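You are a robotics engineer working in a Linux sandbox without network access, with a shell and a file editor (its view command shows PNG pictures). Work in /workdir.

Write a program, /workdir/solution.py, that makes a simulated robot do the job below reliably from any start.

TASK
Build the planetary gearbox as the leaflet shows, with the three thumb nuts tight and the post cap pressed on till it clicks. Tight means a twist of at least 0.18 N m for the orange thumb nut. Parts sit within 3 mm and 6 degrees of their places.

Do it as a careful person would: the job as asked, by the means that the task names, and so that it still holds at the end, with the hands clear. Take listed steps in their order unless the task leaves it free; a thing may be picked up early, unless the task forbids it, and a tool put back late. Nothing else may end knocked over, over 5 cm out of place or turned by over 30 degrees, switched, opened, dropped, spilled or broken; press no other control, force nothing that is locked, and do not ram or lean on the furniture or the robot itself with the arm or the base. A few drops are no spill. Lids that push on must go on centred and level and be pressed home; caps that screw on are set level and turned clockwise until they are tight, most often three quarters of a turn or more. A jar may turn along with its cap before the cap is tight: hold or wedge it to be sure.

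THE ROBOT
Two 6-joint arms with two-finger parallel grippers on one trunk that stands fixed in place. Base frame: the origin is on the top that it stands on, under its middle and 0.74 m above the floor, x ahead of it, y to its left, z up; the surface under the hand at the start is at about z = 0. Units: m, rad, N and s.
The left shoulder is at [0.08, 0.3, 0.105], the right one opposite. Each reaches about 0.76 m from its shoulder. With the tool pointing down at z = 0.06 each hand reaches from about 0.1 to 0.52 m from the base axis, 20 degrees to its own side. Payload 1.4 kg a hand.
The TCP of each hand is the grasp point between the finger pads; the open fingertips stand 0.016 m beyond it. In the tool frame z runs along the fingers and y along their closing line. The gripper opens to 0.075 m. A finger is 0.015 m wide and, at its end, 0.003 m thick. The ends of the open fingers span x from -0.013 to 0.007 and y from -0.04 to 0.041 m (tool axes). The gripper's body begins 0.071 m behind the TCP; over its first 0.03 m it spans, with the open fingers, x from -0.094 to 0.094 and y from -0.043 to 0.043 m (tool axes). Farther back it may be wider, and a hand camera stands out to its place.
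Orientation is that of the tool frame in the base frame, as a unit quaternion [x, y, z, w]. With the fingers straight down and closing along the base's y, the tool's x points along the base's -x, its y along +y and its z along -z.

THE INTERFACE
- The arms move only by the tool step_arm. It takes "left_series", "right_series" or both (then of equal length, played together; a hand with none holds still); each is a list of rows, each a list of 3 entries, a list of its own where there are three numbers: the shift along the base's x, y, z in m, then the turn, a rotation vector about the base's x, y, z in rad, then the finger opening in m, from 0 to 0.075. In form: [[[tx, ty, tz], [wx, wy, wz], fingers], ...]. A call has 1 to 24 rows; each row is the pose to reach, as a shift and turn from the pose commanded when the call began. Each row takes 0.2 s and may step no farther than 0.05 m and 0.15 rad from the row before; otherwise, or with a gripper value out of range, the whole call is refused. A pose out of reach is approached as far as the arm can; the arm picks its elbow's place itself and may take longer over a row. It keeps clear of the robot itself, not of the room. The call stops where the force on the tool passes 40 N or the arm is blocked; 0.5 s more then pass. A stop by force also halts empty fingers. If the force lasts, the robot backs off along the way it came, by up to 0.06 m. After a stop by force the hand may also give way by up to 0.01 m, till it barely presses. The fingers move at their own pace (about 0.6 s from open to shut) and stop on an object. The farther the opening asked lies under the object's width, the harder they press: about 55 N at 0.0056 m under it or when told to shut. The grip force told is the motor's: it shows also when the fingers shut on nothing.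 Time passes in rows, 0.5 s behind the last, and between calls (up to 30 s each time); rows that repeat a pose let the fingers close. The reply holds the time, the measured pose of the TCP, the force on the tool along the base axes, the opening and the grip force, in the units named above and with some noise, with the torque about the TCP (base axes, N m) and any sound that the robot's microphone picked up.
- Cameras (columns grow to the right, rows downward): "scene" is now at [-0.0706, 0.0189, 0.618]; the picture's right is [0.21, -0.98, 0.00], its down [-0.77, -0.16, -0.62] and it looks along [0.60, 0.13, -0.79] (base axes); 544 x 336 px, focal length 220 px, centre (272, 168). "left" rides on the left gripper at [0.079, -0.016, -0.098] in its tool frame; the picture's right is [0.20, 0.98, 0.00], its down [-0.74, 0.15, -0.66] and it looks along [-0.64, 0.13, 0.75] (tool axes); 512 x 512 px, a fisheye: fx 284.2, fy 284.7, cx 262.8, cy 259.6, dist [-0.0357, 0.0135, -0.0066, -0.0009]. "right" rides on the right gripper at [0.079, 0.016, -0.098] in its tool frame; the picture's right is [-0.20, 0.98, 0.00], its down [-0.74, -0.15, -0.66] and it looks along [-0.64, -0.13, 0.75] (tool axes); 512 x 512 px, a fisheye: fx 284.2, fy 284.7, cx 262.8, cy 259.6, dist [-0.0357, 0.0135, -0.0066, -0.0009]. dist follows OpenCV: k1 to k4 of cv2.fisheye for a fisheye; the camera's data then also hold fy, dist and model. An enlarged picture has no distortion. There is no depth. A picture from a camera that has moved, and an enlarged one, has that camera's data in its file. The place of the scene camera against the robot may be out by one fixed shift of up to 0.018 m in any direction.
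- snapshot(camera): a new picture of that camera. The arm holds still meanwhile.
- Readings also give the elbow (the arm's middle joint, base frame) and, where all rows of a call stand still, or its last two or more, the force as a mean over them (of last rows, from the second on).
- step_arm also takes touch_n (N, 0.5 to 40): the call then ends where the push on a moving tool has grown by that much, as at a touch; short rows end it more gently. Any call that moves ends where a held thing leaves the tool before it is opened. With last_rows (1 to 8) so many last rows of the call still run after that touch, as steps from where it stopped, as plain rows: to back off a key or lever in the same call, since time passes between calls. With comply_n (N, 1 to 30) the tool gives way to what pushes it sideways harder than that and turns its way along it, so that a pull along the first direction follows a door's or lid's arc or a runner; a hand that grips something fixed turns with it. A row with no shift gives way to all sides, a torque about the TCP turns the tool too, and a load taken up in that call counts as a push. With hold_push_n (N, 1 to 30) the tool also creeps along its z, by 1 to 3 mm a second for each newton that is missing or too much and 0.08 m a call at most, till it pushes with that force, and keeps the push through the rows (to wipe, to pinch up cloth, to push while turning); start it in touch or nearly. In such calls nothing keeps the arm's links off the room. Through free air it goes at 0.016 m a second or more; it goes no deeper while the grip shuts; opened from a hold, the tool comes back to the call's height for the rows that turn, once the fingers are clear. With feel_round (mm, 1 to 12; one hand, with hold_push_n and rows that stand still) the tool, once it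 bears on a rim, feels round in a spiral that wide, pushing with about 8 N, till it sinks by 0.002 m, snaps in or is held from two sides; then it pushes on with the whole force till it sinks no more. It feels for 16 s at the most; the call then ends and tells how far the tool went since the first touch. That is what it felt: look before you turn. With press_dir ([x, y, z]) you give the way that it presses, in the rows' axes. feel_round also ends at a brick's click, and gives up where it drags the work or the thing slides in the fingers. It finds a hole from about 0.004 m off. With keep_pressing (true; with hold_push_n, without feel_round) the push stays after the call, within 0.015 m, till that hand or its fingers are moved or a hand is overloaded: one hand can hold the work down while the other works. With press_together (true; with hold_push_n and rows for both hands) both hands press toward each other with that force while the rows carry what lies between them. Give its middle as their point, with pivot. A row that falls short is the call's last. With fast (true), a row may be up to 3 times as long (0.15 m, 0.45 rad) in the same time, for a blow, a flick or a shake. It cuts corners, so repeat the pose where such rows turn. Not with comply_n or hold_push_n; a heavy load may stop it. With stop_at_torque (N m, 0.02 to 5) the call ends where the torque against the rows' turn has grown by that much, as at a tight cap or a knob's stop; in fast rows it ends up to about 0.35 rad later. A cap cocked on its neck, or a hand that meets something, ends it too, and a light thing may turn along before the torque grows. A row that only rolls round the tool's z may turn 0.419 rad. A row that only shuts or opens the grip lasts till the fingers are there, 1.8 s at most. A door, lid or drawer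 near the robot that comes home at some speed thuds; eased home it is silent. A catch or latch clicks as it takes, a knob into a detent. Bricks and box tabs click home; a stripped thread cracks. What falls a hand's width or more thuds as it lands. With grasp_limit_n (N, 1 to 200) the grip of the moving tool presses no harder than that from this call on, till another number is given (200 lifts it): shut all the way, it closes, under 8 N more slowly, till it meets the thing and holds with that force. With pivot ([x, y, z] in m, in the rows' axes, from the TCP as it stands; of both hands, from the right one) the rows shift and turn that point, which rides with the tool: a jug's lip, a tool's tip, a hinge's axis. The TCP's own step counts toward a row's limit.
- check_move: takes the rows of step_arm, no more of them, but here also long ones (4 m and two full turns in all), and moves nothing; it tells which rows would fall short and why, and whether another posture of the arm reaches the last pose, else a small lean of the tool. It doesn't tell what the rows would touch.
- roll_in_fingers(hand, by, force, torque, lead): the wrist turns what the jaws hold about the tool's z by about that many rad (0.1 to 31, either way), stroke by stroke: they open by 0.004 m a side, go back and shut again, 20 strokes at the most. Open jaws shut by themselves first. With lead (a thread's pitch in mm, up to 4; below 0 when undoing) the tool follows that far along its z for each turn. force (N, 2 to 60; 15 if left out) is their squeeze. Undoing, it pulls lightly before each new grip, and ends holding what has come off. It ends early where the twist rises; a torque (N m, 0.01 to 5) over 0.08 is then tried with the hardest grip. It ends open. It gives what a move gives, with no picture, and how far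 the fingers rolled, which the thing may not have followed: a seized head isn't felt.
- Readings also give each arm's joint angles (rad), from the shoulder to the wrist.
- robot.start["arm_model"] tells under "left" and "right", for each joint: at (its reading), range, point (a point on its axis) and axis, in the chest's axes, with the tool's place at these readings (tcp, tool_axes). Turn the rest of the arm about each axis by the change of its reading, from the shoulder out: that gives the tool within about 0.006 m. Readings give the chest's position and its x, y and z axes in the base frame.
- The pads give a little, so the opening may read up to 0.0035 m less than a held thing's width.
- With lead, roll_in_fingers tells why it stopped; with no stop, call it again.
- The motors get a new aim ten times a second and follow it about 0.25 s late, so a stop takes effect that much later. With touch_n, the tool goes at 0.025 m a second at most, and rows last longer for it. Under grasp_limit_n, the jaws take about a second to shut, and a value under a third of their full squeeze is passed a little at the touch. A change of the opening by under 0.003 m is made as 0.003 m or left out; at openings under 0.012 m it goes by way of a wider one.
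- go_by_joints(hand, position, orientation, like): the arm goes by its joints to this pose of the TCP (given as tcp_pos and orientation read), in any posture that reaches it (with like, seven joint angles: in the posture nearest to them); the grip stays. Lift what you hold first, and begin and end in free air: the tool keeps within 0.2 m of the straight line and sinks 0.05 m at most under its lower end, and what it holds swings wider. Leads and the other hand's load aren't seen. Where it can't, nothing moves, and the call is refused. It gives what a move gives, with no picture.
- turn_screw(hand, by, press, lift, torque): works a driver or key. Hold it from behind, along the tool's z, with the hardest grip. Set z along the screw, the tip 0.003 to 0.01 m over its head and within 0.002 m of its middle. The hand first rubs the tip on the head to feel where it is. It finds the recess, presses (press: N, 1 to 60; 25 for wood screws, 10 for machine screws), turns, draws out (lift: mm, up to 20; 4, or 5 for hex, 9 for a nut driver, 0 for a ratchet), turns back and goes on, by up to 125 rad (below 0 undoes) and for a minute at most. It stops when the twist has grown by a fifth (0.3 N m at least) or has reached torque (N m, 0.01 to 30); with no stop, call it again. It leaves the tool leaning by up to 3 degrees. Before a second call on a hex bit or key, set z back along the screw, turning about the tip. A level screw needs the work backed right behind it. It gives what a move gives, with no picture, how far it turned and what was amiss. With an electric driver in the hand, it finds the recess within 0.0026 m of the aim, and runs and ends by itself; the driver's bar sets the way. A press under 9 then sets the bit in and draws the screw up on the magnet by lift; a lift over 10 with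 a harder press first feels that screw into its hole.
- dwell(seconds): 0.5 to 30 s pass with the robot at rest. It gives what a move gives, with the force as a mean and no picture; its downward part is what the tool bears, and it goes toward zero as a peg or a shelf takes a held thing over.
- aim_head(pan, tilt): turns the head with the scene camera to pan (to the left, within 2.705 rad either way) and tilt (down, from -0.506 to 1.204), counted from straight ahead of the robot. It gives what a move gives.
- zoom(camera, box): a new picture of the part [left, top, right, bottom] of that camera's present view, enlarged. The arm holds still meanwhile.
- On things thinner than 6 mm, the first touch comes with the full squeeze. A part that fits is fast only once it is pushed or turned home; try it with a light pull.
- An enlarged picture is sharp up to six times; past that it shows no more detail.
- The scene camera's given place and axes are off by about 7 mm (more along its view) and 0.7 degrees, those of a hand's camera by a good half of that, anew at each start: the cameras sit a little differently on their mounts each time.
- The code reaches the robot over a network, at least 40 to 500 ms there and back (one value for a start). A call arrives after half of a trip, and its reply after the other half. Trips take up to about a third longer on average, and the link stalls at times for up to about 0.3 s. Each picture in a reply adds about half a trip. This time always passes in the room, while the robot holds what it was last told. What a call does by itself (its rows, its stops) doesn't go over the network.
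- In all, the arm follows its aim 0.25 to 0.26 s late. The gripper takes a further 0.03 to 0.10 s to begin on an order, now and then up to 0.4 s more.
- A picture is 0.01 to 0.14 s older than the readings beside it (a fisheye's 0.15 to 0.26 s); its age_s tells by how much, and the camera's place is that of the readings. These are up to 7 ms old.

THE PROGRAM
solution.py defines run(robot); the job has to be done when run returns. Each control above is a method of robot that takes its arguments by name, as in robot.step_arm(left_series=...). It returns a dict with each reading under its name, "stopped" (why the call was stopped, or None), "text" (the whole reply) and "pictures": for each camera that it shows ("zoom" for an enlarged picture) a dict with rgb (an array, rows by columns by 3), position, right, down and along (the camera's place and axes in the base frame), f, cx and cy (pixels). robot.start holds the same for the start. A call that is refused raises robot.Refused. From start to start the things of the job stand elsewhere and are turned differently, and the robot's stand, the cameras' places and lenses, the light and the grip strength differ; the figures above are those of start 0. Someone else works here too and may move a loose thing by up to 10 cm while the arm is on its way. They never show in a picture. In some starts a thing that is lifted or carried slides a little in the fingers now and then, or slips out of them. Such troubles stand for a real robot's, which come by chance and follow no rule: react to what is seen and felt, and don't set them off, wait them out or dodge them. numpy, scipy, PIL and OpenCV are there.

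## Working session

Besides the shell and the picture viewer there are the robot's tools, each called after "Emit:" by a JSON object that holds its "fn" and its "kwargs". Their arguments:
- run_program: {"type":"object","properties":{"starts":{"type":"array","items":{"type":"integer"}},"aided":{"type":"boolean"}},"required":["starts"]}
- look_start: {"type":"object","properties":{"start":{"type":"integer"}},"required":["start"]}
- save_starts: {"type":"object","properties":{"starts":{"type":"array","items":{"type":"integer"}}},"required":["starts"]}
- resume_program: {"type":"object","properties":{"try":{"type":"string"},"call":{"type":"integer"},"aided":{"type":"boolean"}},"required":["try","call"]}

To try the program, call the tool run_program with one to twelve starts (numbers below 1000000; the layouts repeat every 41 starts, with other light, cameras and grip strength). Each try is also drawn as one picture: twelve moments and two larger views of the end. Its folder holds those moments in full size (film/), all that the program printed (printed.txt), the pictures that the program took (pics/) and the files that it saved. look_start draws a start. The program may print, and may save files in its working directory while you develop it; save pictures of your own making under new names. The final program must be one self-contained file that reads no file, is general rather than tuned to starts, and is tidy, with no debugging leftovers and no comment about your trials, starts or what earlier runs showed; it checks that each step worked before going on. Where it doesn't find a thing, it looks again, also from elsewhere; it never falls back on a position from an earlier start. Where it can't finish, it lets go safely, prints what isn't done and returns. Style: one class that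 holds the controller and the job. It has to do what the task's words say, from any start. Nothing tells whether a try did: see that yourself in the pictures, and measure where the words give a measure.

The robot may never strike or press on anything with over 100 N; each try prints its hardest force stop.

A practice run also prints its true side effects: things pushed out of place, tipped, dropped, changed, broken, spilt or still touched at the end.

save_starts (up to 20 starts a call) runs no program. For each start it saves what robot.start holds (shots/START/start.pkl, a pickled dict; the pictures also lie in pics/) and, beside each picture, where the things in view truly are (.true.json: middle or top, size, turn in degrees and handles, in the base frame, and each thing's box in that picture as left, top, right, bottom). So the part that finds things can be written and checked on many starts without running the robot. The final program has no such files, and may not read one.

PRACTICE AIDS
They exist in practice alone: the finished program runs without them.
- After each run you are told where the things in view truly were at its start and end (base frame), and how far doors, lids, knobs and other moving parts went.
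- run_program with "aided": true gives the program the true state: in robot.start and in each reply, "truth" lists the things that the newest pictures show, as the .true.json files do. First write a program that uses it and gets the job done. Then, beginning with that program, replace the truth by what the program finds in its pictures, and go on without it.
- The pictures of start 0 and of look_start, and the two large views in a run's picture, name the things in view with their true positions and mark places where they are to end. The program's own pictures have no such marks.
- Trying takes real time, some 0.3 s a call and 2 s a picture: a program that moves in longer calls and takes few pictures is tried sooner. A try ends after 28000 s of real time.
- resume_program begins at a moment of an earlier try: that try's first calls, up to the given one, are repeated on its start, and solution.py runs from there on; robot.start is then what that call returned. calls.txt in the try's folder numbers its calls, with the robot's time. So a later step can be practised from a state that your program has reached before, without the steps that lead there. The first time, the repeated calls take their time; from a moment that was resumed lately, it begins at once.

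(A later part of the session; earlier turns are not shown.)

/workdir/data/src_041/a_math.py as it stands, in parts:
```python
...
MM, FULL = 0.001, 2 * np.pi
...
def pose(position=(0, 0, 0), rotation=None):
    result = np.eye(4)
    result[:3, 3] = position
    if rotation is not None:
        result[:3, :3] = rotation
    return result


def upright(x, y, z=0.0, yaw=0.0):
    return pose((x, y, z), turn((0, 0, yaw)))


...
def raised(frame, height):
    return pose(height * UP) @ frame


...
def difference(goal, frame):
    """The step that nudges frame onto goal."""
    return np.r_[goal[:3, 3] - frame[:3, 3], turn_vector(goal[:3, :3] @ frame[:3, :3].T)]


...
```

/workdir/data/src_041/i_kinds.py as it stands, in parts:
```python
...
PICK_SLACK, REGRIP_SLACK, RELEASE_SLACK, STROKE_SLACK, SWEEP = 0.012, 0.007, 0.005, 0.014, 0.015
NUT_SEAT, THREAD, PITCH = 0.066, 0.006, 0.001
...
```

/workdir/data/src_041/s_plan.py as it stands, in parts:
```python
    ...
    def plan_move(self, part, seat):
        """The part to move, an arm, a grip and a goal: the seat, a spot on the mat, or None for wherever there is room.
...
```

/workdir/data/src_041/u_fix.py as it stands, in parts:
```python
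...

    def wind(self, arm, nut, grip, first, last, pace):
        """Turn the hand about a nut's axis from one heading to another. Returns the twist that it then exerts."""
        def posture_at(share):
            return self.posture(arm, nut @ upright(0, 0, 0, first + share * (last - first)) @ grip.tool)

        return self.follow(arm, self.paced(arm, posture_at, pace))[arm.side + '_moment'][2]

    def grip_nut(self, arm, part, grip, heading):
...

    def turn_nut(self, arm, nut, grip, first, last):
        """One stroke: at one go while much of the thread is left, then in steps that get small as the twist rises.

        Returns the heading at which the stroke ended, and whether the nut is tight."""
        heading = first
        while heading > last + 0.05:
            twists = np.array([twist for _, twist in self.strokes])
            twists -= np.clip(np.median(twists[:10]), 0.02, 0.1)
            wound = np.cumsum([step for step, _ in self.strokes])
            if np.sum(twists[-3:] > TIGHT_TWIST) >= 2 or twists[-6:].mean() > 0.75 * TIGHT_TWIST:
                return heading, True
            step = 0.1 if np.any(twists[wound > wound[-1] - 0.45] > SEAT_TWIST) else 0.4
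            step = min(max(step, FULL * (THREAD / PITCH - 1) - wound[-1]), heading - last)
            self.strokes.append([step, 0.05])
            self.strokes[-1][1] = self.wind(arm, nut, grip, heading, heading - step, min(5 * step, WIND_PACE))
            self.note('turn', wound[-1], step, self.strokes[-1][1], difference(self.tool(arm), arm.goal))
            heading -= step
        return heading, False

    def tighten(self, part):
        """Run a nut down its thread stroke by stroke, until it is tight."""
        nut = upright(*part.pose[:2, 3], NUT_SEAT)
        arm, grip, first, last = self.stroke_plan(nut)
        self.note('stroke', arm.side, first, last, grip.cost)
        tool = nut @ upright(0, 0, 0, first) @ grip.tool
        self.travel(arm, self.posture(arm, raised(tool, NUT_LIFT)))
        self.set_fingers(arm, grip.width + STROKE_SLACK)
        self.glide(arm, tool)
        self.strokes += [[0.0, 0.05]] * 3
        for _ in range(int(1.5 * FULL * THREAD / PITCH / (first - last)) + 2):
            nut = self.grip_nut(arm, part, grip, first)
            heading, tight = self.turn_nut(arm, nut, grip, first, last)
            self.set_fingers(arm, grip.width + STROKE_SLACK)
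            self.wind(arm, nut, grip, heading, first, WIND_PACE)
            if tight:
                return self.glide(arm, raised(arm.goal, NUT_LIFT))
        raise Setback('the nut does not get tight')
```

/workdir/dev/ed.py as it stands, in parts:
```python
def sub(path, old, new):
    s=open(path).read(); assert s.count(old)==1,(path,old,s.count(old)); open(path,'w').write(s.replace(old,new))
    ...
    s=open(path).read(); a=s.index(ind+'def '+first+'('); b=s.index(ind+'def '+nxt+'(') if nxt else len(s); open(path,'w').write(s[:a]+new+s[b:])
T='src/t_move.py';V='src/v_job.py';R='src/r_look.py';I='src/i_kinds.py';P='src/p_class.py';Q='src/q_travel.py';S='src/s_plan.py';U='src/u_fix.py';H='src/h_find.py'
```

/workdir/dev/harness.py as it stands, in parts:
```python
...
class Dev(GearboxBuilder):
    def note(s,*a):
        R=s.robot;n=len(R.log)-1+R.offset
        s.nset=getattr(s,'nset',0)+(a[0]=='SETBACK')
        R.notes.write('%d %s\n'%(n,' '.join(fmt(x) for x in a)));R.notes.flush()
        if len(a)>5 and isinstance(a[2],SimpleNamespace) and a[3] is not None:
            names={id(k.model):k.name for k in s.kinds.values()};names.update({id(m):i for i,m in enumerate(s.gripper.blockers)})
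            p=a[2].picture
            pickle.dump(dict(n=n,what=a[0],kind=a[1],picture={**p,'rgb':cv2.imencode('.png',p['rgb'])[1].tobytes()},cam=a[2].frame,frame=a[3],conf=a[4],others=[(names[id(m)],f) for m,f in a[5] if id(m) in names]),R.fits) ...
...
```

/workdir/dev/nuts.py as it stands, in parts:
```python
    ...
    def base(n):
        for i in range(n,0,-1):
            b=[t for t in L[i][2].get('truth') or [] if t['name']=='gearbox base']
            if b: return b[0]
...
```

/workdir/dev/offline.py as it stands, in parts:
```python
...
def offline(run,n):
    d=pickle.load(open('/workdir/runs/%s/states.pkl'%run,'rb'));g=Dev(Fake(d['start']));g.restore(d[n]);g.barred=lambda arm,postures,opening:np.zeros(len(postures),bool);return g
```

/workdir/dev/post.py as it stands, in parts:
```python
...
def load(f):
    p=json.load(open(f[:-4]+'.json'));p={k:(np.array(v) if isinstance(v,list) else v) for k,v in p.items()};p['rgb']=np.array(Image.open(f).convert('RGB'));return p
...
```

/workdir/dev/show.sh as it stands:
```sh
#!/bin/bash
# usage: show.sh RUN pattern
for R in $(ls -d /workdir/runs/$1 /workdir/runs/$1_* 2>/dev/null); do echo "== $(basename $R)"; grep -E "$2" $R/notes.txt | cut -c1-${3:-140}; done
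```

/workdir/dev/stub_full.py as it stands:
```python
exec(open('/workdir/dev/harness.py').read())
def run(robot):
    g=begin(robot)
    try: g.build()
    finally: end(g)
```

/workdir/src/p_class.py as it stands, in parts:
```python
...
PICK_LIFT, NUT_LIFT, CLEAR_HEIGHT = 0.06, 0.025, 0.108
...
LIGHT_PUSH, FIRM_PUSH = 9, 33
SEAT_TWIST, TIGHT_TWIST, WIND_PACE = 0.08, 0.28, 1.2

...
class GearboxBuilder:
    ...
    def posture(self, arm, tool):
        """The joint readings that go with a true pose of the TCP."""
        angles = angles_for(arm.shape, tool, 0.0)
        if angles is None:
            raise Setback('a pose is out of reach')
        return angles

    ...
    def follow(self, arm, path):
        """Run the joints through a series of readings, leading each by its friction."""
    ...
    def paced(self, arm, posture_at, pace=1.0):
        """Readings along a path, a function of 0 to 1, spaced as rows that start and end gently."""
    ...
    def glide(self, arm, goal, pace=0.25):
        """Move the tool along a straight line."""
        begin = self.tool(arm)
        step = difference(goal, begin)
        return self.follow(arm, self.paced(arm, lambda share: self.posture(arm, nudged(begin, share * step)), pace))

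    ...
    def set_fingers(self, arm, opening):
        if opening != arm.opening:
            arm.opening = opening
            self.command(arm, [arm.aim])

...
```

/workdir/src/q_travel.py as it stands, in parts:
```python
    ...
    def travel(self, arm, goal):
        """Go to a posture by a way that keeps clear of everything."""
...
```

```bash
cd /workdir; python - <<'EOF'
exec(open('dev/ed.py').read())
f='src/u_fix.py'
sub(f,'''    def wind(self, arm, nut, grip, first, last, pace):
        """Turn the hand about a nut's axis from one heading to another. Returns the twist that it then exerts."""
        def posture_at(share):
            return self.posture(arm, nut @ upright(0, 0, 0, first + share * (last - first)) @ grip.tool)

        return self.follow(arm, self.paced(arm, posture_at, pace))[arm.side + '_moment'][2]
''','''    def wind(self, arm, stroke, first, last, pace):
        """Turn the hand along a stroke from one heading to another. Returns the twist that it then exerts."""
        path = self.paced(arm, lambda share: self.posture(arm, stroke(first + share * (last - first))), pace)
        return self.follow(arm, path)[arm.side + '_moment'][2]
''')
sub(f,"def turn_nut(self, arm, nut, grip, first, last):","def turn_nut(self, arm, stroke, first, last):")
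sub(f,"self.wind(arm, nut, grip, heading, heading - step,","self.wind(arm, stroke, heading, heading - step,")
sub(f,'''        """Run a nut down its thread stroke by stroke, until it is tight."""
        nut = upright(*part.pose[:2, 3], NUT_SEAT)
''','''        """Run a nut down its thread stroke by stroke, until it is tight. A base that creeps away is led back."""
        def stroke(heading):
            pull = np.clip((home - nut)[:3, 3], -MOST_PULL, MOST_PULL) * (first - heading) / (first - last)
            return pose(pull) @ nut @ upright(0, 0, 0, heading) @ grip.tool

        home = nut = upright(*part.pose[:2, 3], NUT_SEAT)
''')
sub(f,'''        tool = nut @ upright(0, 0, 0, first) @ grip.tool
        self.travel(arm, self.posture(arm, raised(tool, NUT_LIFT)))
        self.set_fingers(arm, grip.width + STROKE_SLACK)
        self.glide(arm, tool)
''','''        self.travel(arm, self.posture(arm, raised(stroke(first), NUT_LIFT)))
        self.set_fingers(arm, grip.width + STROKE_SLACK)
        self.glide(arm, stroke(first))
''')
sub(f,'''            heading, tight = self.turn_nut(arm, nut, grip, first, last)
''','''            self.note('pull', difference(nut, home))
            heading, tight = self.turn_nut(arm, stroke, first, last)
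''')
sub(f,"self.wind(arm, nut, grip, heading, first, WIND_PACE)","self.wind(arm, stroke, heading, first, WIND_PACE)")
sub('src/p_class.py',"SEAT_TWIST, TIGHT_TWIST, WIND_PACE = 0.08, 0.28, 1.2","SEAT_TWIST, TIGHT_TWIST, WIND_PACE, MOST_PULL = 0.08, 0.28, 1.2, 4 * MM")
EOF
tail -28 src/u_fix.py
python - <<'EOF'
exec(open('/workdir/dev/offline.py').read())
g=offline('039_start257',335);g.inset=0.112
# nuts and other small parts near the pole, and beside the leaflet
nut=[p for p in g.loose if p.kind.name=='nut'][0]
for xy in [(0.081,0.016),(0.075,-0.02),(0.07,0.05),(0.6,0.55),(0.6,0.0),(0.58,-0.02)]:
    nut.pose=upright(*xy,0,0);t=time.time()
    try: p,arm,grip,goal=g.plan_move(nut,g.base.pose@upright(0.0622,0,0.066));print(xy,g.robot.notes.getvalue().strip().split('\n')[-1],round(time.time()-t,1))
    except Setback as e: print(xy,e);g.loose.append(nut)
EOF
```

```text
            self.strokes.append([step, 0.05])
            self.strokes[-1][1] = self.wind(arm, stroke, heading, heading - step, min(5 * step, WIND_PACE))
            self.note('turn', wound[-1], step, self.strokes[-1][1], difference(self.tool(arm), arm.goal))
            heading -= step
        return heading, False

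    def tighten(self, part):
        """Run a nut down its thread stroke by stroke, until it is tight. A base that creeps away is led back."""
        def stroke(heading):
            pull = np.clip((home - nut)[:3, 3], -MOST_PULL, MOST_PULL) * (first - heading) / (first - last)
            return pose(pull) @ nut @ upright(0, 0, 0, heading) @ grip.tool

        home = nut = upright(*part.pose[:2, 3], NUT_SEAT)
        arm, grip, first, last = self.stroke_plan(nut)
        self.note('stroke', arm.side, first, last, grip.cost)
        self.travel(arm, self.posture(arm, raised(stroke(first), NUT_LIFT)))
        self.set_fingers(arm, grip.width + STROKE_SLACK)
        self.glide(arm, stroke(first))
        self.strokes += [[0.0, 0.05]] * 3
        for _ in range(int(1.5 * FULL * THREAD / PITCH / (first - last)) + 2):
            nut = self.grip_nut(arm, part, grip, first)
            self.note('pull', difference(nut, home))
            heading, tight = self.turn_nut(arm, stroke, first, last)
            self.set_fingers(arm, grip.width + STROKE_SLACK)
            self.wind(arm, stroke, heading, first, WIND_PACE)
            if tight:
                return self.glide(arm, raised(arm.goal, NUT_LIFT))
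        raise Setback('the nut does not get tight')
(0.081, 0.016) 0 plan nut left 1.315 (369.5 370.9 66.0 y-93.7 t0.0) (81.0 16.0 0.0 y0.0 t0.0) (81.4 16.2 21.0 y0.0 t180.0) 0 0.6
(0.075, -0.02) 0 plan nut left 1.342 (369.5 370.9 66.0 y11.3 t0.0) (75.0 -20.0 0.0 y0.0 t0.0) (74.4 -20.0 21.9 y0.0 t171.4) 0 0.5
(0.07, 0.05) 0 plan nut left 1.11 (369.5 370.9 66.0 y11.3 t0.0) (70.0 50.0 0.0 y0.0 t0.0) (69.4 50.0 21.9 y0.0 t171.4) 0 0.5
(0.6, 0.55) 0 plan nut left 3.05 (369.5 370.9 66.0 y26.3 t0.0) (600.0 550.0 0.0 y0.0 t0.0) (594.9 551.4 21.4 y-15.0 t135.3) 0 0.4
(0.6, 0.0) no hand can take the nut to its place
(0.58, -0.02) no hand can take the nut to its place
```

```bash
cd /workdir; cp dev/stub_full.py solution.py
```

```text
(no output)
```

Emit:
{"fn": "run_program", "kwargs": {"starts": [22,23,26,290,63,64,66,93], "aided": true}}

```text
start 22: the program ran to its end; ended at 2211 s after 1780 calls; force stops 0; side effects: none; picture: runs/043_start22/film.png
truly, at the start (base frame, m): gearbox base middle [0.328, 0.076, 0.045], turned -86.0 degrees; sealed bearing middle [0.324, 0.367, 0.005], turned 85.0 degrees; planet carrier middle [0.475, 0.111, 0.016], turned 23.0 degrees; ring gear middle [0.454, 0.344, 0.024], turned 27.0 degrees; planet gear middle [0.252, 0.198, 0.014], turned 105.0 degrees; planet gear middle [0.187, 0.075, 0.014], turned -155.0 degrees; planet gear middle [0.5, 0.211, 0.014], turned 176.0 degrees; sun gear middle [0.123, 0.034, 0.025], turned 30.0 degrees; three-armed cover middle [0.44, -0.107, 0.004], turned -167.0 degrees; hand crank middle [0.13, 0.149, 0.018], turned -39.0 degrees; orange thumb nut middle [0.339, -0.275, 0.008], turned 130.0 degrees; orange thumb nut middle [0.19, -0.005, 0.008], turned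 117.0 degrees; orange thumb nut middle [0.312, -0.143, 0.008], turned -170.0 degrees; post cap middle [0.209, 0.402, 0.008], turned -92.0 degrees; driver module middle [0.395, -0.333, 0.019], turned -90.0 degrees; driver module middle [0.445, -0.333, 0.019], turned -90.0 degrees
truly, at the end (base frame, m): gearbox base middle [0.329, 0.075, 0.045], turned -92.0 degrees; sealed bearing middle [0.32, 0.076, 0.015], turned 26.0 degrees; planet carrier middle [0.324, 0.069, 0.035], turned 30.0 degrees; ring gear middle [0.316, 0.082, 0.034], turned 28.0 degrees; planet gear middle [0.335, 0.049, 0.041], turned 27.0 degrees; planet gear middle [0.29, 0.076, 0.041], turned -123.0 degrees; planet gear middle [0.336, 0.101, 0.041], turned -64.0 degrees; sun gear middle [0.32, 0.075, 0.052], turned 90.0 degrees; three-armed cover middle [0.312, 0.062, 0.062], turned 148.0 degrees; hand crank middle [0.321, 0.061, 0.086], turned -90.0 degrees; orange thumb nut middle [0.287, 0.023, 0.074], turned 152.0 degrees; orange thumb nut middle [0.382, 0.073, 0.074], turned 127.0 degrees; orange thumb nut middle [0.291, 0.13, 0.074], turned -141.0 degrees; post cap middle [0.32, 0.075, 0.087], turned -80.0 degrees; driver module middle [0.345, -0.333, 0.019], turned -90.0 degrees; driver module middle [0.395, -0.333, 0.019], turned -90.0 degrees
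Setback: the carrier is not where it was.
Setback: the nut does not go onto its pin.
The gearbox is built.

start 23: the program ran to its end; ended at 2149 s after 1435 calls; force stops 0; side effects: none; picture: runs/043_start23/film.png
truly, at the start (base frame, m): gearbox base middle [0.32, 0.102, 0.045], turned -84.0 degrees; sealed bearing middle [0.254, 0.46, 0.005], turned -11.0 degrees; planet carrier middle [0.313, 0.335, 0.016], turned -16.0 degrees; ring gear middle [0.581, 0.392, 0.024], turned -21.0 degrees; planet gear middle [0.375, 0.409, 0.014], turned 92.0 degrees; planet gear middle [0.264, 0.25, 0.014], turned 69.0 degrees; planet gear middle [0.204, 0.208, 0.014], turned 10.0 degrees; sun gear middle [0.335, -0.138, 0.025], turned 43.0 degrees; three-armed cover middle [0.474, 0.076, 0.004], turned 92.0 degrees; hand crank middle [0.297, -0.032, 0.018], turned -53.0 degrees; orange thumb nut middle [0.192, 0.134, 0.008], turned 28.0 degrees; orange thumb nut middle [0.081, 0.016, 0.008], turned -3.0 degrees; orange thumb nut middle [0.168, 0.084, 0.008], turned -172.0 degrees; post cap middle [0.396, -0.037, 0.008], turned 149.0 degrees; driver module middle [0.395, -0.283, 0.019], turned -90.0 degrees; driver module middle [0.445, -0.283, 0.019], turned -90.0 degrees
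truly, at the end (base frame, m): gearbox base middle [0.321, 0.104, 0.045], turned -89.0 degrees; sealed bearing middle [0.312, 0.104, 0.015], turned -96.0 degrees; planet carrier middle [0.304, 0.104, 0.035], turned -88.0 degrees; ring gear middle [0.32, 0.104, 0.034], turned -89.0 degrees; planet gear middle [0.326, 0.13, 0.041], turned 89.0 degrees; planet gear middle [0.328, 0.078, 0.041], turned -1.0 degrees; planet gear middle [0.282, 0.103, 0.041], turned 0.0 degrees; sun gear middle [0.312, 0.104, 0.052], turned 92.0 degrees; three-armed cover middle [0.304, 0.118, 0.062], turned 31.0 degrees; hand crank middle [0.313, 0.09, 0.086], turned -87.0 degrees; orange thumb nut middle [0.374, 0.106, 0.074], turned -6.0 degrees; orange thumb nut middle [0.282, 0.05, 0.074], turned 108.0 degrees; orange thumb nut middle [0.279, 0.157, 0.074], turned -119.0 degrees; post cap middle [0.312, 0.104, 0.087], turned 121.0 degrees; driver module middle [0.345, -0.283, 0.019], turned -90.0 degrees; driver module middle [0.395, -0.283, 0.019], turned -90.0 degrees
Setback: the grip on the sun failed.
The gearbox is built.

start 26: the program ran to its end; ended at 2257 s after 2783 calls; force stops 0; side effects: none; picture: runs/043_start26/film.png
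truly, at the start (base frame, m): gearbox base middle [0.178, -0.003, 0.045], turned -148.0 degrees; sealed bearing middle [0.304, 0.14, 0.005], turned -40.0 degrees; planet carrier middle [0.413, 0.046, 0.016], turned 11.0 degrees; ring gear middle [0.425, 0.243, 0.024], turned -99.0 degrees; planet gear middle [0.22, 0.178, 0.014], turned -89.0 degrees; planet gear middle [0.371, 0.377, 0.014], turned -3.0 degrees; planet gear middle [0.304, 0.378, 0.014], turned 150.0 degrees; sun gear middle [0.187, -0.317, 0.025], turned 59.0 degrees; three-armed cover middle [0.443, -0.264, 0.004], turned 36.0 degrees; hand crank middle [0.456, -0.115, 0.018], turned 161.0 degrees; orange thumb nut middle [0.48, 0.117, 0.008], turned 125.0 degrees; orange thumb nut middle [0.517, -0.073, 0.008], turned -88.0 degrees; orange thumb nut middle [0.321, -0.152, 0.008], turned 23.0 degrees; post cap middle [0.356, 0.127, 0.008], turned -15.0 degrees; driver module middle [0.395, -0.383, 0.019], turned -90.0 degrees; driver module middle [0.445, -0.383, 0.019], turned -90.0 degrees
truly, at the end (base frame, m): gearbox base middle [0.178, -0.008, 0.045], turned -151.0 degrees; sealed bearing middle [0.173, 0.0, 0.015], turned -158.0 degrees; planet carrier middle [0.169, -0.007, 0.035], turned -32.0 degrees; ring gear middle [0.177, -0.007, 0.034], turned -151.0 degrees; planet gear middle [0.159, 0.026, 0.041], turned -149.0 degrees; planet gear middle [0.203, -0.001, 0.041], turned 178.0 degrees; planet gear middle [0.157, -0.026, 0.041], turned -60.0 degrees; sun gear middle [0.174, 0.0, 0.052], turned 119.0 degrees; three-armed cover middle [0.158, 0.001, 0.062], turned 89.0 degrees; hand crank middle [0.161, -0.007, 0.086], turned -151.0 degrees; orange thumb nut middle [0.205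, 0.053, 0.074], turned 40.0 degrees; orange thumb nut middle [0.111, 0.001, 0.074], turned -81.0 degrees; orange thumb nut middle [0.204, -0.054, 0.074], turned 12.0 degrees; post cap middle [0.173, 0.0, 0.087], turned -63.0 degrees; driver module middle [0.345, -0.383, 0.019], turned -90.0 degrees; driver module middle [0.395, -0.383, 0.019], turned -90.0 degrees
Setback: the sun slipped out of the fingers.
Setback: the grip on the nut failed.
Setback: the cap slipped out of the fingers.
The gearbox is built.

start 290: the program ran to its end; ended at 1703 s after 1548 calls; force stops 0; side effects: none; picture: runs/043_start290/film.png
truly, at the start (base frame, m): gearbox base middle [0.304, 0.328, 0.045], turned -89.0 degrees; sealed bearing middle [0.388, 0.489, 0.005], turned -154.0 degrees; planet carrier middle [0.277, 0.483, 0.016], turned 105.0 degrees; ring gear middle [0.411, 0.602, 0.024], turned -76.0 degrees; planet gear middle [0.152, 0.345, 0.014], turned -170.0 degrees; planet gear middle [0.161, 0.473, 0.014], turned 142.0 degrees; planet gear middle [0.089, 0.583, 0.014], turned 54.0 degrees; sun gear middle [0.248, 0.178, 0.025], turned 180.0 degrees; three-armed cover middle [0.375, 0.083, 0.004], turned -11.0 degrees; hand crank middle [0.422, 0.2, 0.018], turned -30.0 degrees; orange thumb nut middle [0.194, 0.031, 0.008], turned 143.0 degrees; orange thumb nut middle [0.214, 0.101, 0.008], turned 160.0 degrees; orange thumb nut middle [0.44, 0.272, 0.008], turned -133.0 degrees; post cap middle [-0.004, 0.421, 0.008], turned -171.0 degrees; fan cover middle [0.41, -0.318, 0.034], turned -90.0 degrees; controller base middle [0.26, -0.318, 0.025], turned -90.0 degrees
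truly, at the end (base frame, m): gearbox base middle [0.301, 0.319, 0.045], turned -88.0 degrees; sealed bearing middle [0.293, 0.319, 0.015], turned -167.0 degrees; planet carrier middle [0.297, 0.312, 0.035], turned 31.0 degrees; ring gear middle [0.3, 0.319, 0.034], turned -88.0 degrees; planet gear middle [0.263, 0.318, 0.041], turned 33.0 degrees; planet gear middle [0.308, 0.293, 0.041], turned 92.0 degrees; planet gear middle [0.307, 0.345, 0.041], turned 33.0 degrees; sun gear middle [0.293, 0.319, 0.052], turned -179.0 degrees; three-armed cover middle [0.284, 0.332, 0.062], turned 32.0 degrees; hand crank middle [0.293, 0.305, 0.086], turned -89.0 degrees; orange thumb nut middle [0.263, 0.265, 0.074], turned -127.0 degrees; orange thumb nut middle [0.26, 0.372, 0.074], turned 169.0 degrees; orange thumb nut middle [0.354, 0.321, 0.074], turned -32.0 degrees; post cap middle [0.292, 0.319, 0.087], turned 40.0 degrees; fan cover middle [0.41, -0.318, 0.034], turned -90.0 degrees; leaflet middle [0.604, -0.318, 0.133], turned -90.0 degrees
Setback: the grip on the nut failed.
The gearbox is built.

start 63: the program ran to its end; ended at 2334 s after 1756 calls; force stops 0; side effects: none; picture: runs/043_start63/film.png
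truly, at the start (base frame, m): gearbox base middle [0.328, 0.076, 0.045], turned -86.0 degrees; sealed bearing middle [0.324, 0.367, 0.005], turned 85.0 degrees; planet carrier middle [0.475, 0.111, 0.016], turned 23.0 degrees; ring gear middle [0.454, 0.344, 0.024], turned 27.0 degrees; planet gear middle [0.252, 0.198, 0.014], turned 105.0 degrees; planet gear middle [0.187, 0.075, 0.014], turned -155.0 degrees; planet gear middle [0.5, 0.211, 0.014], turned 176.0 degrees; sun gear middle [0.123, 0.034, 0.025], turned 30.0 degrees; three-armed cover middle [0.44, -0.107, 0.004], turned -167.0 degrees; hand crank middle [0.13, 0.149, 0.018], turned -39.0 degrees; orange thumb nut middle [0.339, -0.275, 0.008], turned 130.0 degrees; orange thumb nut middle [0.19, -0.005, 0.008], turned 117.0 degrees; orange thumb nut middle [0.312, -0.143, 0.008], turned -170.0 degrees; post cap middle [0.209, 0.402, 0.008], turned -92.0 degrees; driver module middle [0.395, -0.333, 0.019], turned -90.0 degrees; driver module middle [0.445, -0.333, 0.019], turned -90.0 degrees
truly, at the end (base frame, m): gearbox base middle [0.328, 0.078, 0.045], turned -87.0 degrees; sealed bearing middle [0.319, 0.077, 0.015], turned 30.0 degrees; planet carrier middle [0.323, 0.071, 0.035], turned 35.0 degrees; ring gear middle [0.314, 0.084, 0.034], turned 33.0 degrees; planet gear middle [0.336, 0.052, 0.041], turned 32.0 degrees; planet gear middle [0.289, 0.075, 0.041], turned -118.0 degrees; planet gear middle [0.332, 0.104, 0.041], turned -57.0 degrees; sun gear middle [0.319, 0.077, 0.052], turned 95.0 degrees; three-armed cover middle [0.312, 0.064, 0.062], turned 153.0 degrees; hand crank middle [0.32, 0.062, 0.086], turned -85.0 degrees; orange thumb nut middle [0.291, 0.022, 0.074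], turned 165.0 degrees; orange thumb nut middle [0.381, 0.08, 0.074], turned 155.0 degrees; orange thumb nut middle [0.285, 0.129, 0.074], turned -163.0 degrees; post cap middle [0.319, 0.077, 0.087], turned -76.0 degrees; driver module middle [0.345, -0.333, 0.019], turned -90.0 degrees; driver module middle [0.395, -0.333, 0.019], turned -90.0 degrees
Setback: the carrier is not where it was.
Setback: the nut does not go onto its pin.
The gearbox is built.

start 64: the program ran to its end; ended at 1725 s after 1385 calls; force stops 0; side effects: none; picture: runs/043_start64/film.png
truly, at the start (base frame, m): gearbox base middle [0.32, 0.102, 0.045], turned -84.0 degrees; sealed bearing middle [0.254, 0.46, 0.005], turned -11.0 degrees; planet carrier middle [0.313, 0.335, 0.016], turned -16.0 degrees; ring gear middle [0.581, 0.392, 0.024], turned -21.0 degrees; planet gear middle [0.375, 0.409, 0.014], turned 92.0 degrees; planet gear middle [0.264, 0.25, 0.014], turned 69.0 degrees; planet gear middle [0.204, 0.208, 0.014], turned 10.0 degrees; sun gear middle [0.335, -0.138, 0.025], turned 43.0 degrees; three-armed cover middle [0.474, 0.076, 0.004], turned 92.0 degrees; hand crank middle [0.297, -0.032, 0.018], turned -53.0 degrees; orange thumb nut middle [0.192, 0.134, 0.008], turned 28.0 degrees; orange thumb nut middle [0.081, 0.016, 0.008], turned -3.0 degrees; orange thumb nut middle [0.168, 0.084, 0.008], turned -172.0 degrees; post cap middle [0.396, -0.037, 0.008], turned 149.0 degrees; driver module middle [0.395, -0.283, 0.019], turned -90.0 degrees; driver module middle [0.445, -0.283, 0.019], turned -90.0 degrees
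truly, at the end (base frame, m): gearbox base middle [0.32, 0.102, 0.045], turned -84.0 degrees; sealed bearing middle [0.312, 0.102, 0.015], turned -97.0 degrees; planet carrier middle [0.304, 0.101, 0.035], turned -85.0 degrees; ring gear middle [0.319, 0.103, 0.034], turned -84.0 degrees; planet gear middle [0.324, 0.129, 0.041], turned 99.0 degrees; planet gear middle [0.329, 0.077, 0.041], turned 7.0 degrees; planet gear middle [0.282, 0.099, 0.041], turned 6.0 degrees; sun gear middle [0.312, 0.101, 0.052], turned 95.0 degrees; three-armed cover middle [0.303, 0.114, 0.062], turned 36.0 degrees; hand crank middle [0.313, 0.087, 0.086], turned -85.0 degrees; orange thumb nut middle [0.373, 0.107, 0.074], turned -1.0 degrees; orange thumb nut middle [0.286, 0.045, 0.074], turned -90.0 degrees; orange thumb nut middle [0.275, 0.152, 0.074], turned -111.0 degrees; post cap middle [0.312, 0.101, 0.087], turned -129.0 degrees; driver module middle [0.345, -0.283, 0.019], turned -90.0 degrees; driver module middle [0.395, -0.283, 0.019], turned -90.0 degrees
The gearbox is built.

start 66: the program ran to its end; ended at 1803 s after 1861 calls; force stops 0; side effects: none; picture: runs/043_start66/film.png
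truly, at the start (base frame, m): gearbox base middle [0.305, 0.068, 0.045], turned -83.0 degrees; sealed bearing middle [0.343, -0.075, 0.005], turned -151.0 degrees; planet carrier middle [0.07, 0.146, 0.016], turned -32.0 degrees; ring gear middle [0.383, 0.278, 0.024], turned -71.0 degrees; planet gear middle [0.169, 0.107, 0.014], turned -175.0 degrees; planet gear middle [0.428, 0.399, 0.014], turned -78.0 degrees; sun gear middle [0.217, 0.204, 0.025], turned -103.0 degrees; three-armed cover middle [0.454, -0.22, 0.004], turned -100.0 degrees; hand crank middle [0.088, -0.055, 0.018], turned -52.0 degrees; orange thumb nut middle [0.183, -0.151, 0.008], turned 15.0 degrees; orange thumb nut middle [0.171, -0.074, 0.008], turned 103.0 degrees; orange thumb nut middle [0.227, -0.089, 0.008], turned -50.0 degrees; post cap middle [0.281, -0.145, 0.008], turned 134.0 degrees; driver module middle [0.395, -0.333, 0.019], turned -90.0 degrees; driver module middle [0.445, -0.333, 0.019], turned -90.0 degrees; driver module middle [0.345, -0.333, 0.019], turned -90.0 degrees
truly, at the end (base frame, m): gearbox base middle [0.308, 0.068, 0.045], turned -86.0 degrees; planet carrier middle [0.291, 0.066, 0.035], turned -84.0 degrees; ring gear middle [0.307, 0.068, 0.034], turned -86.0 degrees; planet gear middle [0.269, 0.065, 0.041], turned -55.0 degrees; planet gear middle [0.312, 0.095, 0.041], turned -175.0 degrees; sun gear middle [0.299, 0.067, 0.052], turned -177.0 degrees; three-armed cover middle [0.314, 0.068, 0.062], turned -86.0 degrees; hand crank middle [0.3, 0.053, 0.086], turned -87.0 degrees; orange thumb nut middle [0.272, 0.011, 0.074], turned 16.0 degrees; orange thumb nut middle [0.264, 0.118, 0.074], turned 147.0 degrees; orange thumb nut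 middle [0.361, 0.072, 0.074], turned -2.0 degrees; post cap middle [0.299, 0.067, 0.087], turned 171.0 degrees; driver module middle [0.345, -0.333, 0.019], turned -90.0 degrees; driver module middle [0.395, -0.333, 0.019], turned -90.0 degrees; driver module middle [0.295, -0.333, 0.019], turned -90.0 degrees; driver module middle [0.445, -0.333, 0.019], turned -90.0 degrees
Setback: the grip on the nut failed.
The gearbox is built.

start 93: the program ran to its end; ended at 1783 s after 1408 calls; force stops 0; side effects: none; picture: runs/043_start93/film.png
truly, at the start (base frame, m): gearbox base middle [0.432, 0.36, 0.045], turned 176.0 degrees; sealed bearing middle [0.228, 0.209, 0.005], turned -158.0 degrees; planet carrier middle [0.232, 0.489, 0.016], turned 86.0 degrees; ring gear middle [0.538, 0.572, 0.024], turned 164.0 degrees; planet gear middle [0.344, 0.211, 0.014], turned -78.0 degrees; planet gear middle [0.108, 0.5, 0.014], turned 129.0 degrees; planet gear middle [0.314, 0.482, 0.014], turned -58.0 degrees; sun gear middle [0.372, -0.081, 0.025], turned -3.0 degrees; three-armed cover middle [0.428, 0.086, 0.004], turned -83.0 degrees; hand crank middle [0.272, 0.086, 0.018], turned -72.0 degrees; orange thumb nut middle [0.126, 0.15, 0.008], turned -117.0 degrees; orange thumb nut middle [0.205, 0.151, 0.008], turned 119.0 degrees; orange thumb nut middle [0.439, 0.193, 0.008], turned 93.0 degrees; post cap middle [0.249, 0.349, 0.008], turned -80.0 degrees; fan cover middle [0.46, -0.368, 0.034], turned -90.0 degrees; terminal plug middle [0.395, -0.198, 0.019], turned -90.0 degrees
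truly, at the end (base frame, m): gearbox base middle [0.433, 0.363, 0.045], turned 174.0 degrees; sealed bearing middle [0.433, 0.372, 0.015], turned -165.0 degrees; planet carrier middle [0.44, 0.367, 0.035], turned 56.0 degrees; ring gear middle [0.433, 0.364, 0.034], turned 174.0 degrees; planet gear middle [0.406, 0.358, 0.041], turned -67.0 degrees; planet gear middle [0.458, 0.354, 0.041], turned 82.0 degrees; planet gear middle [0.436, 0.401, 0.041], turned -35.0 degrees; sun gear middle [0.433, 0.372, 0.052], turned 86.0 degrees; three-armed cover middle [0.448, 0.378, 0.062], turned -65.0 degrees; hand crank middle [0.419, 0.372, 0.086], turned 176.0 degrees; orange thumb nut middle [0.383, 0.408, 0.074], turned -13.0 degrees; orange thumb nut middle [0.49, 0.397, 0.074], turned -175.0 degrees; orange thumb nut middle [0.427, 0.31, 0.074], turned 91.0 degrees; post cap middle [0.434, 0.372, 0.087], turned -115.0 degrees; fan cover middle [0.46, -0.368, 0.034], turned -90.0 degrees; controller base middle [0.31, -0.368, 0.025], turned -90.0 degrees
The gearbox is built.
```

```bash
cd /workdir; mkdir -p data/src_043; cp src/*.py data/src_043/; python dev/build.py; dev/show.sh 043 'SETBACK|jam' | head -90; cat dev/nuts.py; for s in 26 290 66; do echo == $s; grep -B9 -A12 "SETBACK the grip on the nut" runs/043_start$s/notes.txt | cut -c1-190; done
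```

```text
2161 lines; longest 120 ; over 120: 0
== 043_start22
112 jam -0.00221
125 jam -0.002509
171 SETBACK the carrier is not where it was
480 jam -0.002338
493 jam -0.002267
973 jam -0.002289
1316 jam 0.0005317
1346 jam -3.198e-05
1364 jam 0.0008118
1377 jam 0.0008851
1390 jam 0.0008292
1403 jam 0.0006285
1404 SETBACK the nut does not go onto its pin
== 043_start23
115 jam -0.0006701
535 SETBACK the grip on the sun failed
649 jam -0.001959
== 043_start26
239 jam -0.002452
1063 SETBACK the sun slipped out of the fingers
1324 jam -0.001012
1891 SETBACK the grip on the nut failed
2683 SETBACK the cap slipped out of the fingers
== 043_start290
1146 SETBACK the grip on the nut failed
== 043_start63
137 SETBACK the carrier is not where it was
454 jam -0.003346
467 jam -0.002493
953 jam -0.001717
1290 jam -0.001674
1303 jam -7.337e-05
1316 jam -0.0001884
1344 jam -0.00149
1357 jam -0.001463
1380 jam 0.0004432
1381 SETBACK the nut does not go onto its pin
== 043_start64
933 jam -0.0007422
== 043_start66
1401 SETBACK the grip on the nut failed
== 043_start93
147 jam -0.001714
import glob,sys,pickle,numpy as np
for d in sorted(glob.glob('/workdir/runs/%s*'%sys.argv[1])):
    L=pickle.load(open(d+'/log.pkl','rb'));cur=[];print('==',d[14:])
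    def base(n):
        for i in range(n,0,-1):
            b=[t for t in L[i][2].get('truth') or [] if t['name']=='gearbox base']
            if b: return b[0]
    first=None
    for l in open(d+'/notes.txt'):
        w=l.split()
        if w[1]=='turn' and w[2]!='back': cur.append((int(w[0]),*map(float,w[2:5])))
        if w[1]=='stroke': st=l.strip()
        if w[1]=='CHECKPOINT' and cur:
            a=np.array(cur);b0,b1=base(cur[0][0]),base(int(w[0]))
            print('  n%d'%cur[-1][0],st[:40],'wound %.1f'%(a[-1,1]+a[-1,2]),'free %.2f'%np.median(a[:7,3]),'last',' '.join('%.2f'%x for x in a[-9:,3]),'base d%.0f y%.0f'%(1e3*np.hypot(*np.subtract(b1['centre'],b0['centre'])[:2]),(b1['yaw']-b0['yaw']+180)%360-180));cur=[]
== 26
1685 turn 38 0.1 0.36 [1.0 -1.5 -0.1|0.1 0.1 2.1]
1686 turn 38.1 0.1 0.43 [0.9 -1.5 -0.3|0.0 -0.0 2.4]
1692 base base  (175.2 0.1 0.1 y-149.3 t0.1) 0.7031  [2.3 0.5 0.1|0.0 -0.1 -0.6]
1693 on pin nut  (205.5 54.3 66.0 y-139.7 t0.1) 0.7556  [-0.1 0.0 -0.2|-0.1 0.1 9.7]
1693 CHECKPOINT nut t= 1578 real 2532 cpu 68.24
1875 plan nut right 1.602 (113.0 -0.7 66.0 y90.7 t0.0) (513.9 -75.5 -0.0 y14.0 t0.0) (510.1 -76.4 22.2 y14.0 t145.6) 0
1879 examine nut  (512.6 -72.5 -0.0 y14.1 t0.0) 0.7691  0.711 0.35
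1887 at pick nut [-0.2 0.2 -0.0|-0.1 0.0 -0.1]
1888 width nut -0.0255
1891 SETBACK the grip on the nut failed
1896 examine nut  (433.4 -62.0 0.0 y12.9 t0.0) 0.7169  0.7874 0.35
1896 examine nut  (424.1 -60.8 4.1 y-3.5 t39.2) 0.3201  0.4092 0.42
1896 examine nut  (427.9 -66.1 3.9 y41.8 t39.5) 0.2616  0.3685 0.42
1896 examine nut  (441.3 -64.8 3.8 y-177.1 t39.2) 0.2776  0.4832 0.42
1896 examine nut  (442.0 -59.0 3.9 y-141.3 t39.4) 0.492  0.6792 0.42
1896 examine nut  (441.0 -57.0 3.9 y-141.2 t39.2) 0.4726  0.6716 0.42
1896 examine nut  (427.5 -55.9 4.0 y-40.9 t38.9) 0.3282  0.4317 0.42
1896 examine nut  (443.6 -57.2 12.9 y-139.1 t89.4) 0.2972  0.3477 0.42
1896 examine nut  (432.4 -58.9 13.0 y-70.9 t90.3) 0.2565  0.349 0.42
1896 examine nut  (424.3 -53.0 13.0 y-36.1 t90.3) 0.3368  0.3653 0.42
1896 examine nut  (424.1 -64.1 12.9 y18.5 t90.4) 0.2263  0.3457 0.42
1896 examine nut  (435.8 -74.7 12.9 y103.0 t89.6) 0.2697  0.3444 0.42
== 290
1062 turn 37.9 0.1 0.34 [1.1 0.0 0.5|-0.1 0.2 1.6]
1063 turn 38 0.1 0.46 [1.0 -0.2 0.7|0.2 0.4 1.7]
1069 base base  (301.9 324.5 0.3 y-87.8 t0.0) 0.789  [-0.1 1.2 0.3|-0.0 0.0 0.3]
1070 on pin nut  (268.9 377.3 66.3 y-88.0 t0.1) 0.7378  [0.1 0.2 -0.0|-0.0 0.1 -0.2]
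1070 CHECKPOINT nut t= 1233 real 2180 cpu 41.34
1130 plan nut left 0.1752 (272.8 269.5 66.0 y92.2 t0.0) (202.4 31.3 -0.0 y13.5 t0.0) (202.4 31.8 21.9 y-91.5 t171.4) 0
1134 examine nut  (202.2 32.8 -0.0 y14.0 t0.0) 0.8102  0.8081 0.35
1142 at pick nut [-0.0 0.2 0.6|0.2 -0.0 -0.4]
1143 width nut -0.0255
1146 SETBACK the grip on the nut failed
1151 examine nut  (217.7 -20.2 -0.0 y20.0 t0.0) 0.8489  0.8006 0.35
1151 examine nut  (212.5 -23.2 3.9 y49.3 t40.0) 0.2449  0.3687 0.42
1151 examine nut  (219.8 -29.8 3.9 y123.8 t39.4) 0.4207  0.4463 0.42
1151 examine nut  (221.5 -24.0 3.8 y126.9 t39.7) 0.331  0.4085 0.42
1151 examine nut  (228.3 -9.9 4.0 y-172.4 t39.6) 0.2433  0.2887 0.42
1151 examine nut  (214.7 -6.7 4.0 y-78.1 t39.2) 0.2589  0.2242 0.42
1151 examine nut  (210.4 -16.9 4.0 y6.5 t39.3) 0.2324  0.2496 0.42
1151 examine nut  (217.7 -28.9 12.8 y96.7 t90.0) 0.2846  0.3548 0.42
1151 examine nut  (220.8 -18.0 12.9 y-163.9 t89.7) 0.2403  0.2747 0.42
1151 examine nut  (228.0 -11.8 13.1 y-134.7 t90.1) 0.3031  0.3142 0.42
1151 examine nut  (214.8 -7.8 12.9 y-72.2 t90.4) 0.3576  0.371 0.42
1151 examine nut  (204.9 -19.3 13.0 y26.6 t90.2) 0.3837  0.3502 0.42
== 66
1296 turn 37.9 0.1 0.37 [1.0 0.8 -0.1|0.2 0.2 2.5]
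1297 turn 38 0.1 0.37 [1.3 0.9 -0.2|0.6 0.4 2.7]
1303 base base  (292.0 64.2 0.3 y-85.5 t0.0) 0.6583  [1.0 1.2 0.3|0.0 0.0 -0.0]
1304 on pin nut  (257.0 115.6 66.3 y-85.0 t0.3) 0.7694  [0.2 0.1 -0.1|-0.3 0.2 0.5]
1304 CHECKPOINT nut t= 1315 real 2275 cpu 57.55
1385 plan nut left 0.3651 (265.3 8.1 66.0 y49.5 t0.0) (175.7 -153.5 -0.0 y16.4 t0.0) (175.6 -151.9 22.4 y-88.6 t162.8) 0
1389 examine nut  (176.1 -154.3 -0.0 y15.1 t0.0) 0.7195  0.7693 0.35
1397 at pick nut [-0.4 -0.1 -0.9|0.1 -0.1 -0.3]
1398 width nut -0.0255
1401 SETBACK the grip on the nut failed
1406 examine nut  (132.0 -211.4 0.0 y15.0 t0.0) 0.7545  0.7325 0.35
1406 examine nut  (139.5 -207.4 3.9 y-169.7 t38.8) 0.2344  0.2206 0.42
1406 examine nut  (132.1 -197.4 3.9 y-68.2 t39.7) 0.2396  0.2447 0.42
1406 examine nut  (125.6 -209.3 4.0 y-2.9 t39.2) 0.2236  0.257 0.42
1406 examine nut  (126.2 -213.3 3.8 y46.0 t39.6) 0.2406  0.2984 0.42
1406 examine nut  (131.1 -214.2 4.0 y89.7 t39.0) 0.3127  0.4057 0.42
1406 examine nut  (139.5 -213.0 3.9 y140.2 t39.4) 0.2288  0.3052 0.42
1406 examine nut  (131.6 -219.3 12.9 y91.6 t90.2) 0.3344  0.3364 0.42
1406 examine nut  (135.2 -210.7 12.9 y-178.8 t89.2) 0.2466  0.3252 0.42
1406 examine nut  (145.2 -208.4 13.0 y175.6 t89.7) 0.3198  0.3386 0.42
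1406 examine nut  (132.7 -198.2 12.8 y-73.3 t89.6) 0.287  0.3347 0.42
1406 examine nut  (120.9 -204.8 12.8 y-5.0 t90.8) 0.3258  0.3341 0.42
```

```bash
cd /workdir; python dev/nuts.py 043; cat > dev/check.py <<'EOF'
# check the 'truly, at the end' line pasted on stdin
import re,sys,numpy as np
for line in sys.stdin:
    if not line.strip(): continue
    T=[(m[0].strip(),np.array(eval(m[1])),float(m[2])) for m in re.findall(r'([a-z -]+) middle (\[[^\]]*\]), turned (-?[\d.]+)',line)]
    b=[t for t in T if t[0]=='gearbox base'][0];P={'planet carrier':(120,.035),'ring gear':(120,.034),'three-armed cover':(120,.062),'planet gear':(30,.041),'sun gear':(90,.052),'hand crank':(360,.086),'sealed bearing':(0,.015),'orange thumb nut':(0,.074),'post cap':(0,.087)}
    print(' '.join('%s:%+.0f/%+.0f'%(n.split()[-1] if 'gear' not in n else n.split()[0],((y-b[2]+P[n][0]/2)%P[n][0]-P[n][0]/2) if P[n][0] else 0,1e3*(c[2]-P[n][1])) for n,c,y in T if n in P))
EOF
python - <<'EOF'
import pickle,glob,numpy as np
P={'planet carrier':(120,.035),'ring gear':(120,.034),'three-armed cover':(120,.062),'planet gear':(30,.041),'sun gear':(90,.052),'hand crank':(360,.086),'sealed bearing':(0,.015),'orange thumb nut':(0,.074),'post cap':(0,.087)}
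for d in sorted(glob.glob('/workdir/runs/043*')):
    L=pickle.load(open(d+'/log.pkl','rb'));T=[r['truth'] for _,_,r in L if r.get('truth')][-1]
    b=[t for t in T if t['name']=='gearbox base'][0]
    print(d[-8:],' '.join('%s:%+.0f/%+.1f'%(t['name'].split()[0],((t['yaw']-b['yaw']+P[t['name']][0]/2)%P[t['name']][0]-P[t['name']][0]/2) if P[t['name']][0] else 0,1e3*(t['centre'][2]-P[t['name']][1])) for t in T if t['name'] in P))
EOF
```

```text
== 043_start22
  n1106 995 stroke left 7.679 3.665 0.225 wound 38.6 free 0.04 last 0.06 0.09 0.07 0.06 0.04 0.06 0.07 0.37 0.49 base d13 y-10
  n1270 1155 stroke left 7.679 3.665 0.225 wound 38.2 free 0.06 last 0.06 0.05 0.07 0.17 0.20 0.25 0.31 0.39 0.48 base d1 y0
  n1582 1465 stroke left 7.505 3.316 0.225 wound 38.2 free 0.04 last 0.01 0.08 0.06 0.14 0.18 0.22 0.32 0.42 0.46 base d11 y4
== 043_start23
  n883 771 stroke left 7.854 3.665 0.225 wound 38.2 free 0.05 last 0.01 0.04 0.10 0.17 0.19 0.23 0.28 0.33 0.44 base d7 y-5
  n1115 1008 stroke left 7.854 3.665 0.225 wound 38.1 free 0.06 last 0.06 0.03 0.06 0.10 0.14 0.17 0.27 0.34 0.40 base d4 y-1
  n1341 1236 stroke left 7.505 3.491 0.225 wound 38.0 free 0.06 last 0.07 0.06 0.04 0.01 0.05 0.22 0.31 0.38 0.48 base d8 y1
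== 043_start26
  n1479 1370 stroke right 9.425 5.236 0.225 wound 38.0 free 0.04 last 0.06 0.06 0.04 0.19 0.23 0.27 0.30 0.39 0.41 base d4 y0
  n1686 1575 stroke left 7.33 3.142 0.225 wound 38.2 free 0.04 last 0.04 0.04 0.08 0.14 0.18 0.21 0.27 0.36 0.43 base d2 y-1
  n2442 2332 stroke left 6.981 2.793 0.225 wound 38.2 free 0.05 last 0.04 0.04 0.10 0.16 0.22 0.27 0.33 0.42 0.49 base d5 y-2
== 043_start290
  n861 746 stroke left 8.378 4.189 0.225 wound 38.1 free 0.04 last 0.03 0.04 0.04 0.10 0.17 0.18 0.23 0.34 0.40 base d1 y0
  n1063 956 stroke left 8.727 4.538 0.225 wound 38.1 free 0.04 last 0.00 0.10 0.05 0.07 0.16 0.24 0.29 0.34 0.46 base d1 y1
  n1366 1255 stroke left 8.203 4.014 0.225 wound 38.3 free 0.06 last 0.04 0.05 0.07 0.04 0.07 0.11 0.28 0.36 0.39 base d5 y0
== 043_start63
  n1083 975 stroke left 7.679 3.665 0.225 wound 38.1 free 0.04 last 0.03 0.06 0.07 0.09 0.14 0.18 0.20 0.34 0.39 base d0 y0
  n1248 1139 stroke left 7.679 3.491 0.225 wound 38.2 free 0.06 last 0.03 0.04 0.11 0.17 0.23 0.29 0.21 0.34 0.42 base d2 y-1
  n1559 1450 stroke left 7.505 3.316 0.225 wound 38.2 free 0.04 last 0.03 0.05 0.06 0.06 0.03 0.05 0.12 0.34 0.46 base d0 y0
== 043_start64
  n797 689 stroke left 7.679 3.665 0.225 wound 38.2 free 0.06 last 0.03 0.03 0.07 0.20 0.24 0.29 0.30 0.38 0.47 base d1 y-1
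  n1067 958 stroke left 7.679 3.665 0.225 wound 38.2 free 0.06 last 0.07 0.05 0.05 0.16 0.25 0.32 0.38 0.22 0.28 base d1 y0
  n1297 1188 stroke left 7.505 3.491 0.225 wound 38.3 free 0.07 last 0.04 0.10 0.05 0.08 0.05 0.12 0.29 0.34 0.46 base d1 y1
== 043_start66
  n1058 945 stroke left 7.679 3.665 0.225 wound 38.2 free 0.05 last 0.04 0.06 0.04 0.18 0.22 0.25 0.29 0.34 0.35 base d3 y-2
  n1297 1186 stroke left 7.679 3.491 0.225 wound 38.1 free 0.05 last 0.08 0.04 0.04 0.07 0.19 0.24 0.33 0.37 0.37 base d0 y-1
  n1701 1587 stroke right 9.25 5.236 0.225 wound 38.5 free 0.02 last 0.02 0.05 0.02 0.05 0.17 0.21 0.31 0.34 0.40 base d1 y0
== 043_start93
  n716 605 stroke left 8.378 4.189 0.225 wound 38.2 free 0.05 last 0.04 0.04 0.08 0.17 0.21 0.33 0.35 0.18 0.34 base d0 y1
  n942 813 stroke left 7.854 5.236 0.225 wound 38.5 free 0.01 last 0.03 0.02 0.09 0.06 0.05 0.07 0.31 0.35 0.45 base d0 y-1
  n1282 1174 stroke left 8.552 4.538 0.225 wound 38.2 free 0.04 last 0.05 0.03 0.00 0.04 0.03 0.04 0.06 0.34 0.39 base d3 y-2
_start22 sealed:+0/+0.0 planet:+2/+0.0 ring:+0/+0.0 planet:-1/+0.0 planet:-1/+0.0 planet:-2/+0.0 sun:+2/+0.0 three-armed:+0/+0.0 hand:+2/+0.0 orange:+0/+0.0 orange:+0/+0.0 orange:+0/+0.0 post:+0/+0.0
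_start23 sealed:+0/+0.0 planet:+1/+0.0 ring:+0/+0.0 planet:-2/+0.0 planet:-2/+0.0 planet:-1/+0.0 sun:+1/+0.0 three-armed:+0/+0.0 hand:+2/+0.0 orange:+0/+0.0 orange:+0/+0.0 orange:+0/+0.0 post:+0/+0.0
_start26 sealed:+0/+0.0 planet:-1/+0.0 ring:+0/+0.0 planet:+2/+0.0 planet:-1/+0.0 planet:+1/+0.0 sun:+0/+0.0 three-armed:+0/+0.0 hand:+0/+0.0 orange:+0/+0.0 orange:+0/+0.0 orange:+0/+0.0 post:+0/+0.0
start290 sealed:+0/+0.0 planet:-1/+0.0 ring:+0/+0.0 planet:+1/+0.0 planet:+0/+0.0 planet:+1/+0.0 sun:-1/+0.0 three-armed:+0/+0.0 hand:-1/+0.0 orange:+0/+0.0 orange:+0/+0.0 orange:+0/+0.0 post:+0/+0.0
_start63 sealed:+0/+0.0 planet:+2/+0.0 ring:+0/+0.0 planet:-1/+0.0 planet:-1/+0.0 planet:+0/+0.0 sun:+2/+0.0 three-armed:+0/+0.0 hand:+2/+0.0 orange:+0/+0.0 orange:+0/+0.0 orange:+0/+0.0 post:+0/+0.0
_start64 sealed:+0/+0.0 planet:-1/+0.0 ring:+0/+0.0 planet:+3/+0.0 planet:+1/+0.0 planet:+0/+0.0 sun:-1/+0.0 three-armed:+0/+0.0 hand:-1/+0.0 orange:+0/+0.0 orange:+0/+0.0 orange:+0/+0.0 post:+0/+0.0
_start66 sealed:+0/+0.0 planet:+2/+0.0 ring:+0/+0.0 planet:+1/+0.0 planet:+1/+0.0 sun:-1/+0.0 three-armed:+0/+0.0 hand:-1/+0.0 orange:+0/+0.0 orange:+0/+0.0 orange:+0/+0.0 post:+0/+0.0
_start93 sealed:+0/+0.0 planet:+2/+0.0 ring:+0/+0.0 planet:-1/+0.0 planet:-2/+0.0 planet:+1/+0.0 sun:+2/+0.0 three-armed:+1/+0.0 hand:+2/+0.0 orange:+0/+0.0 orange:+0/+0.0 orange:+0/+0.0 post:+0/+0.0
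```

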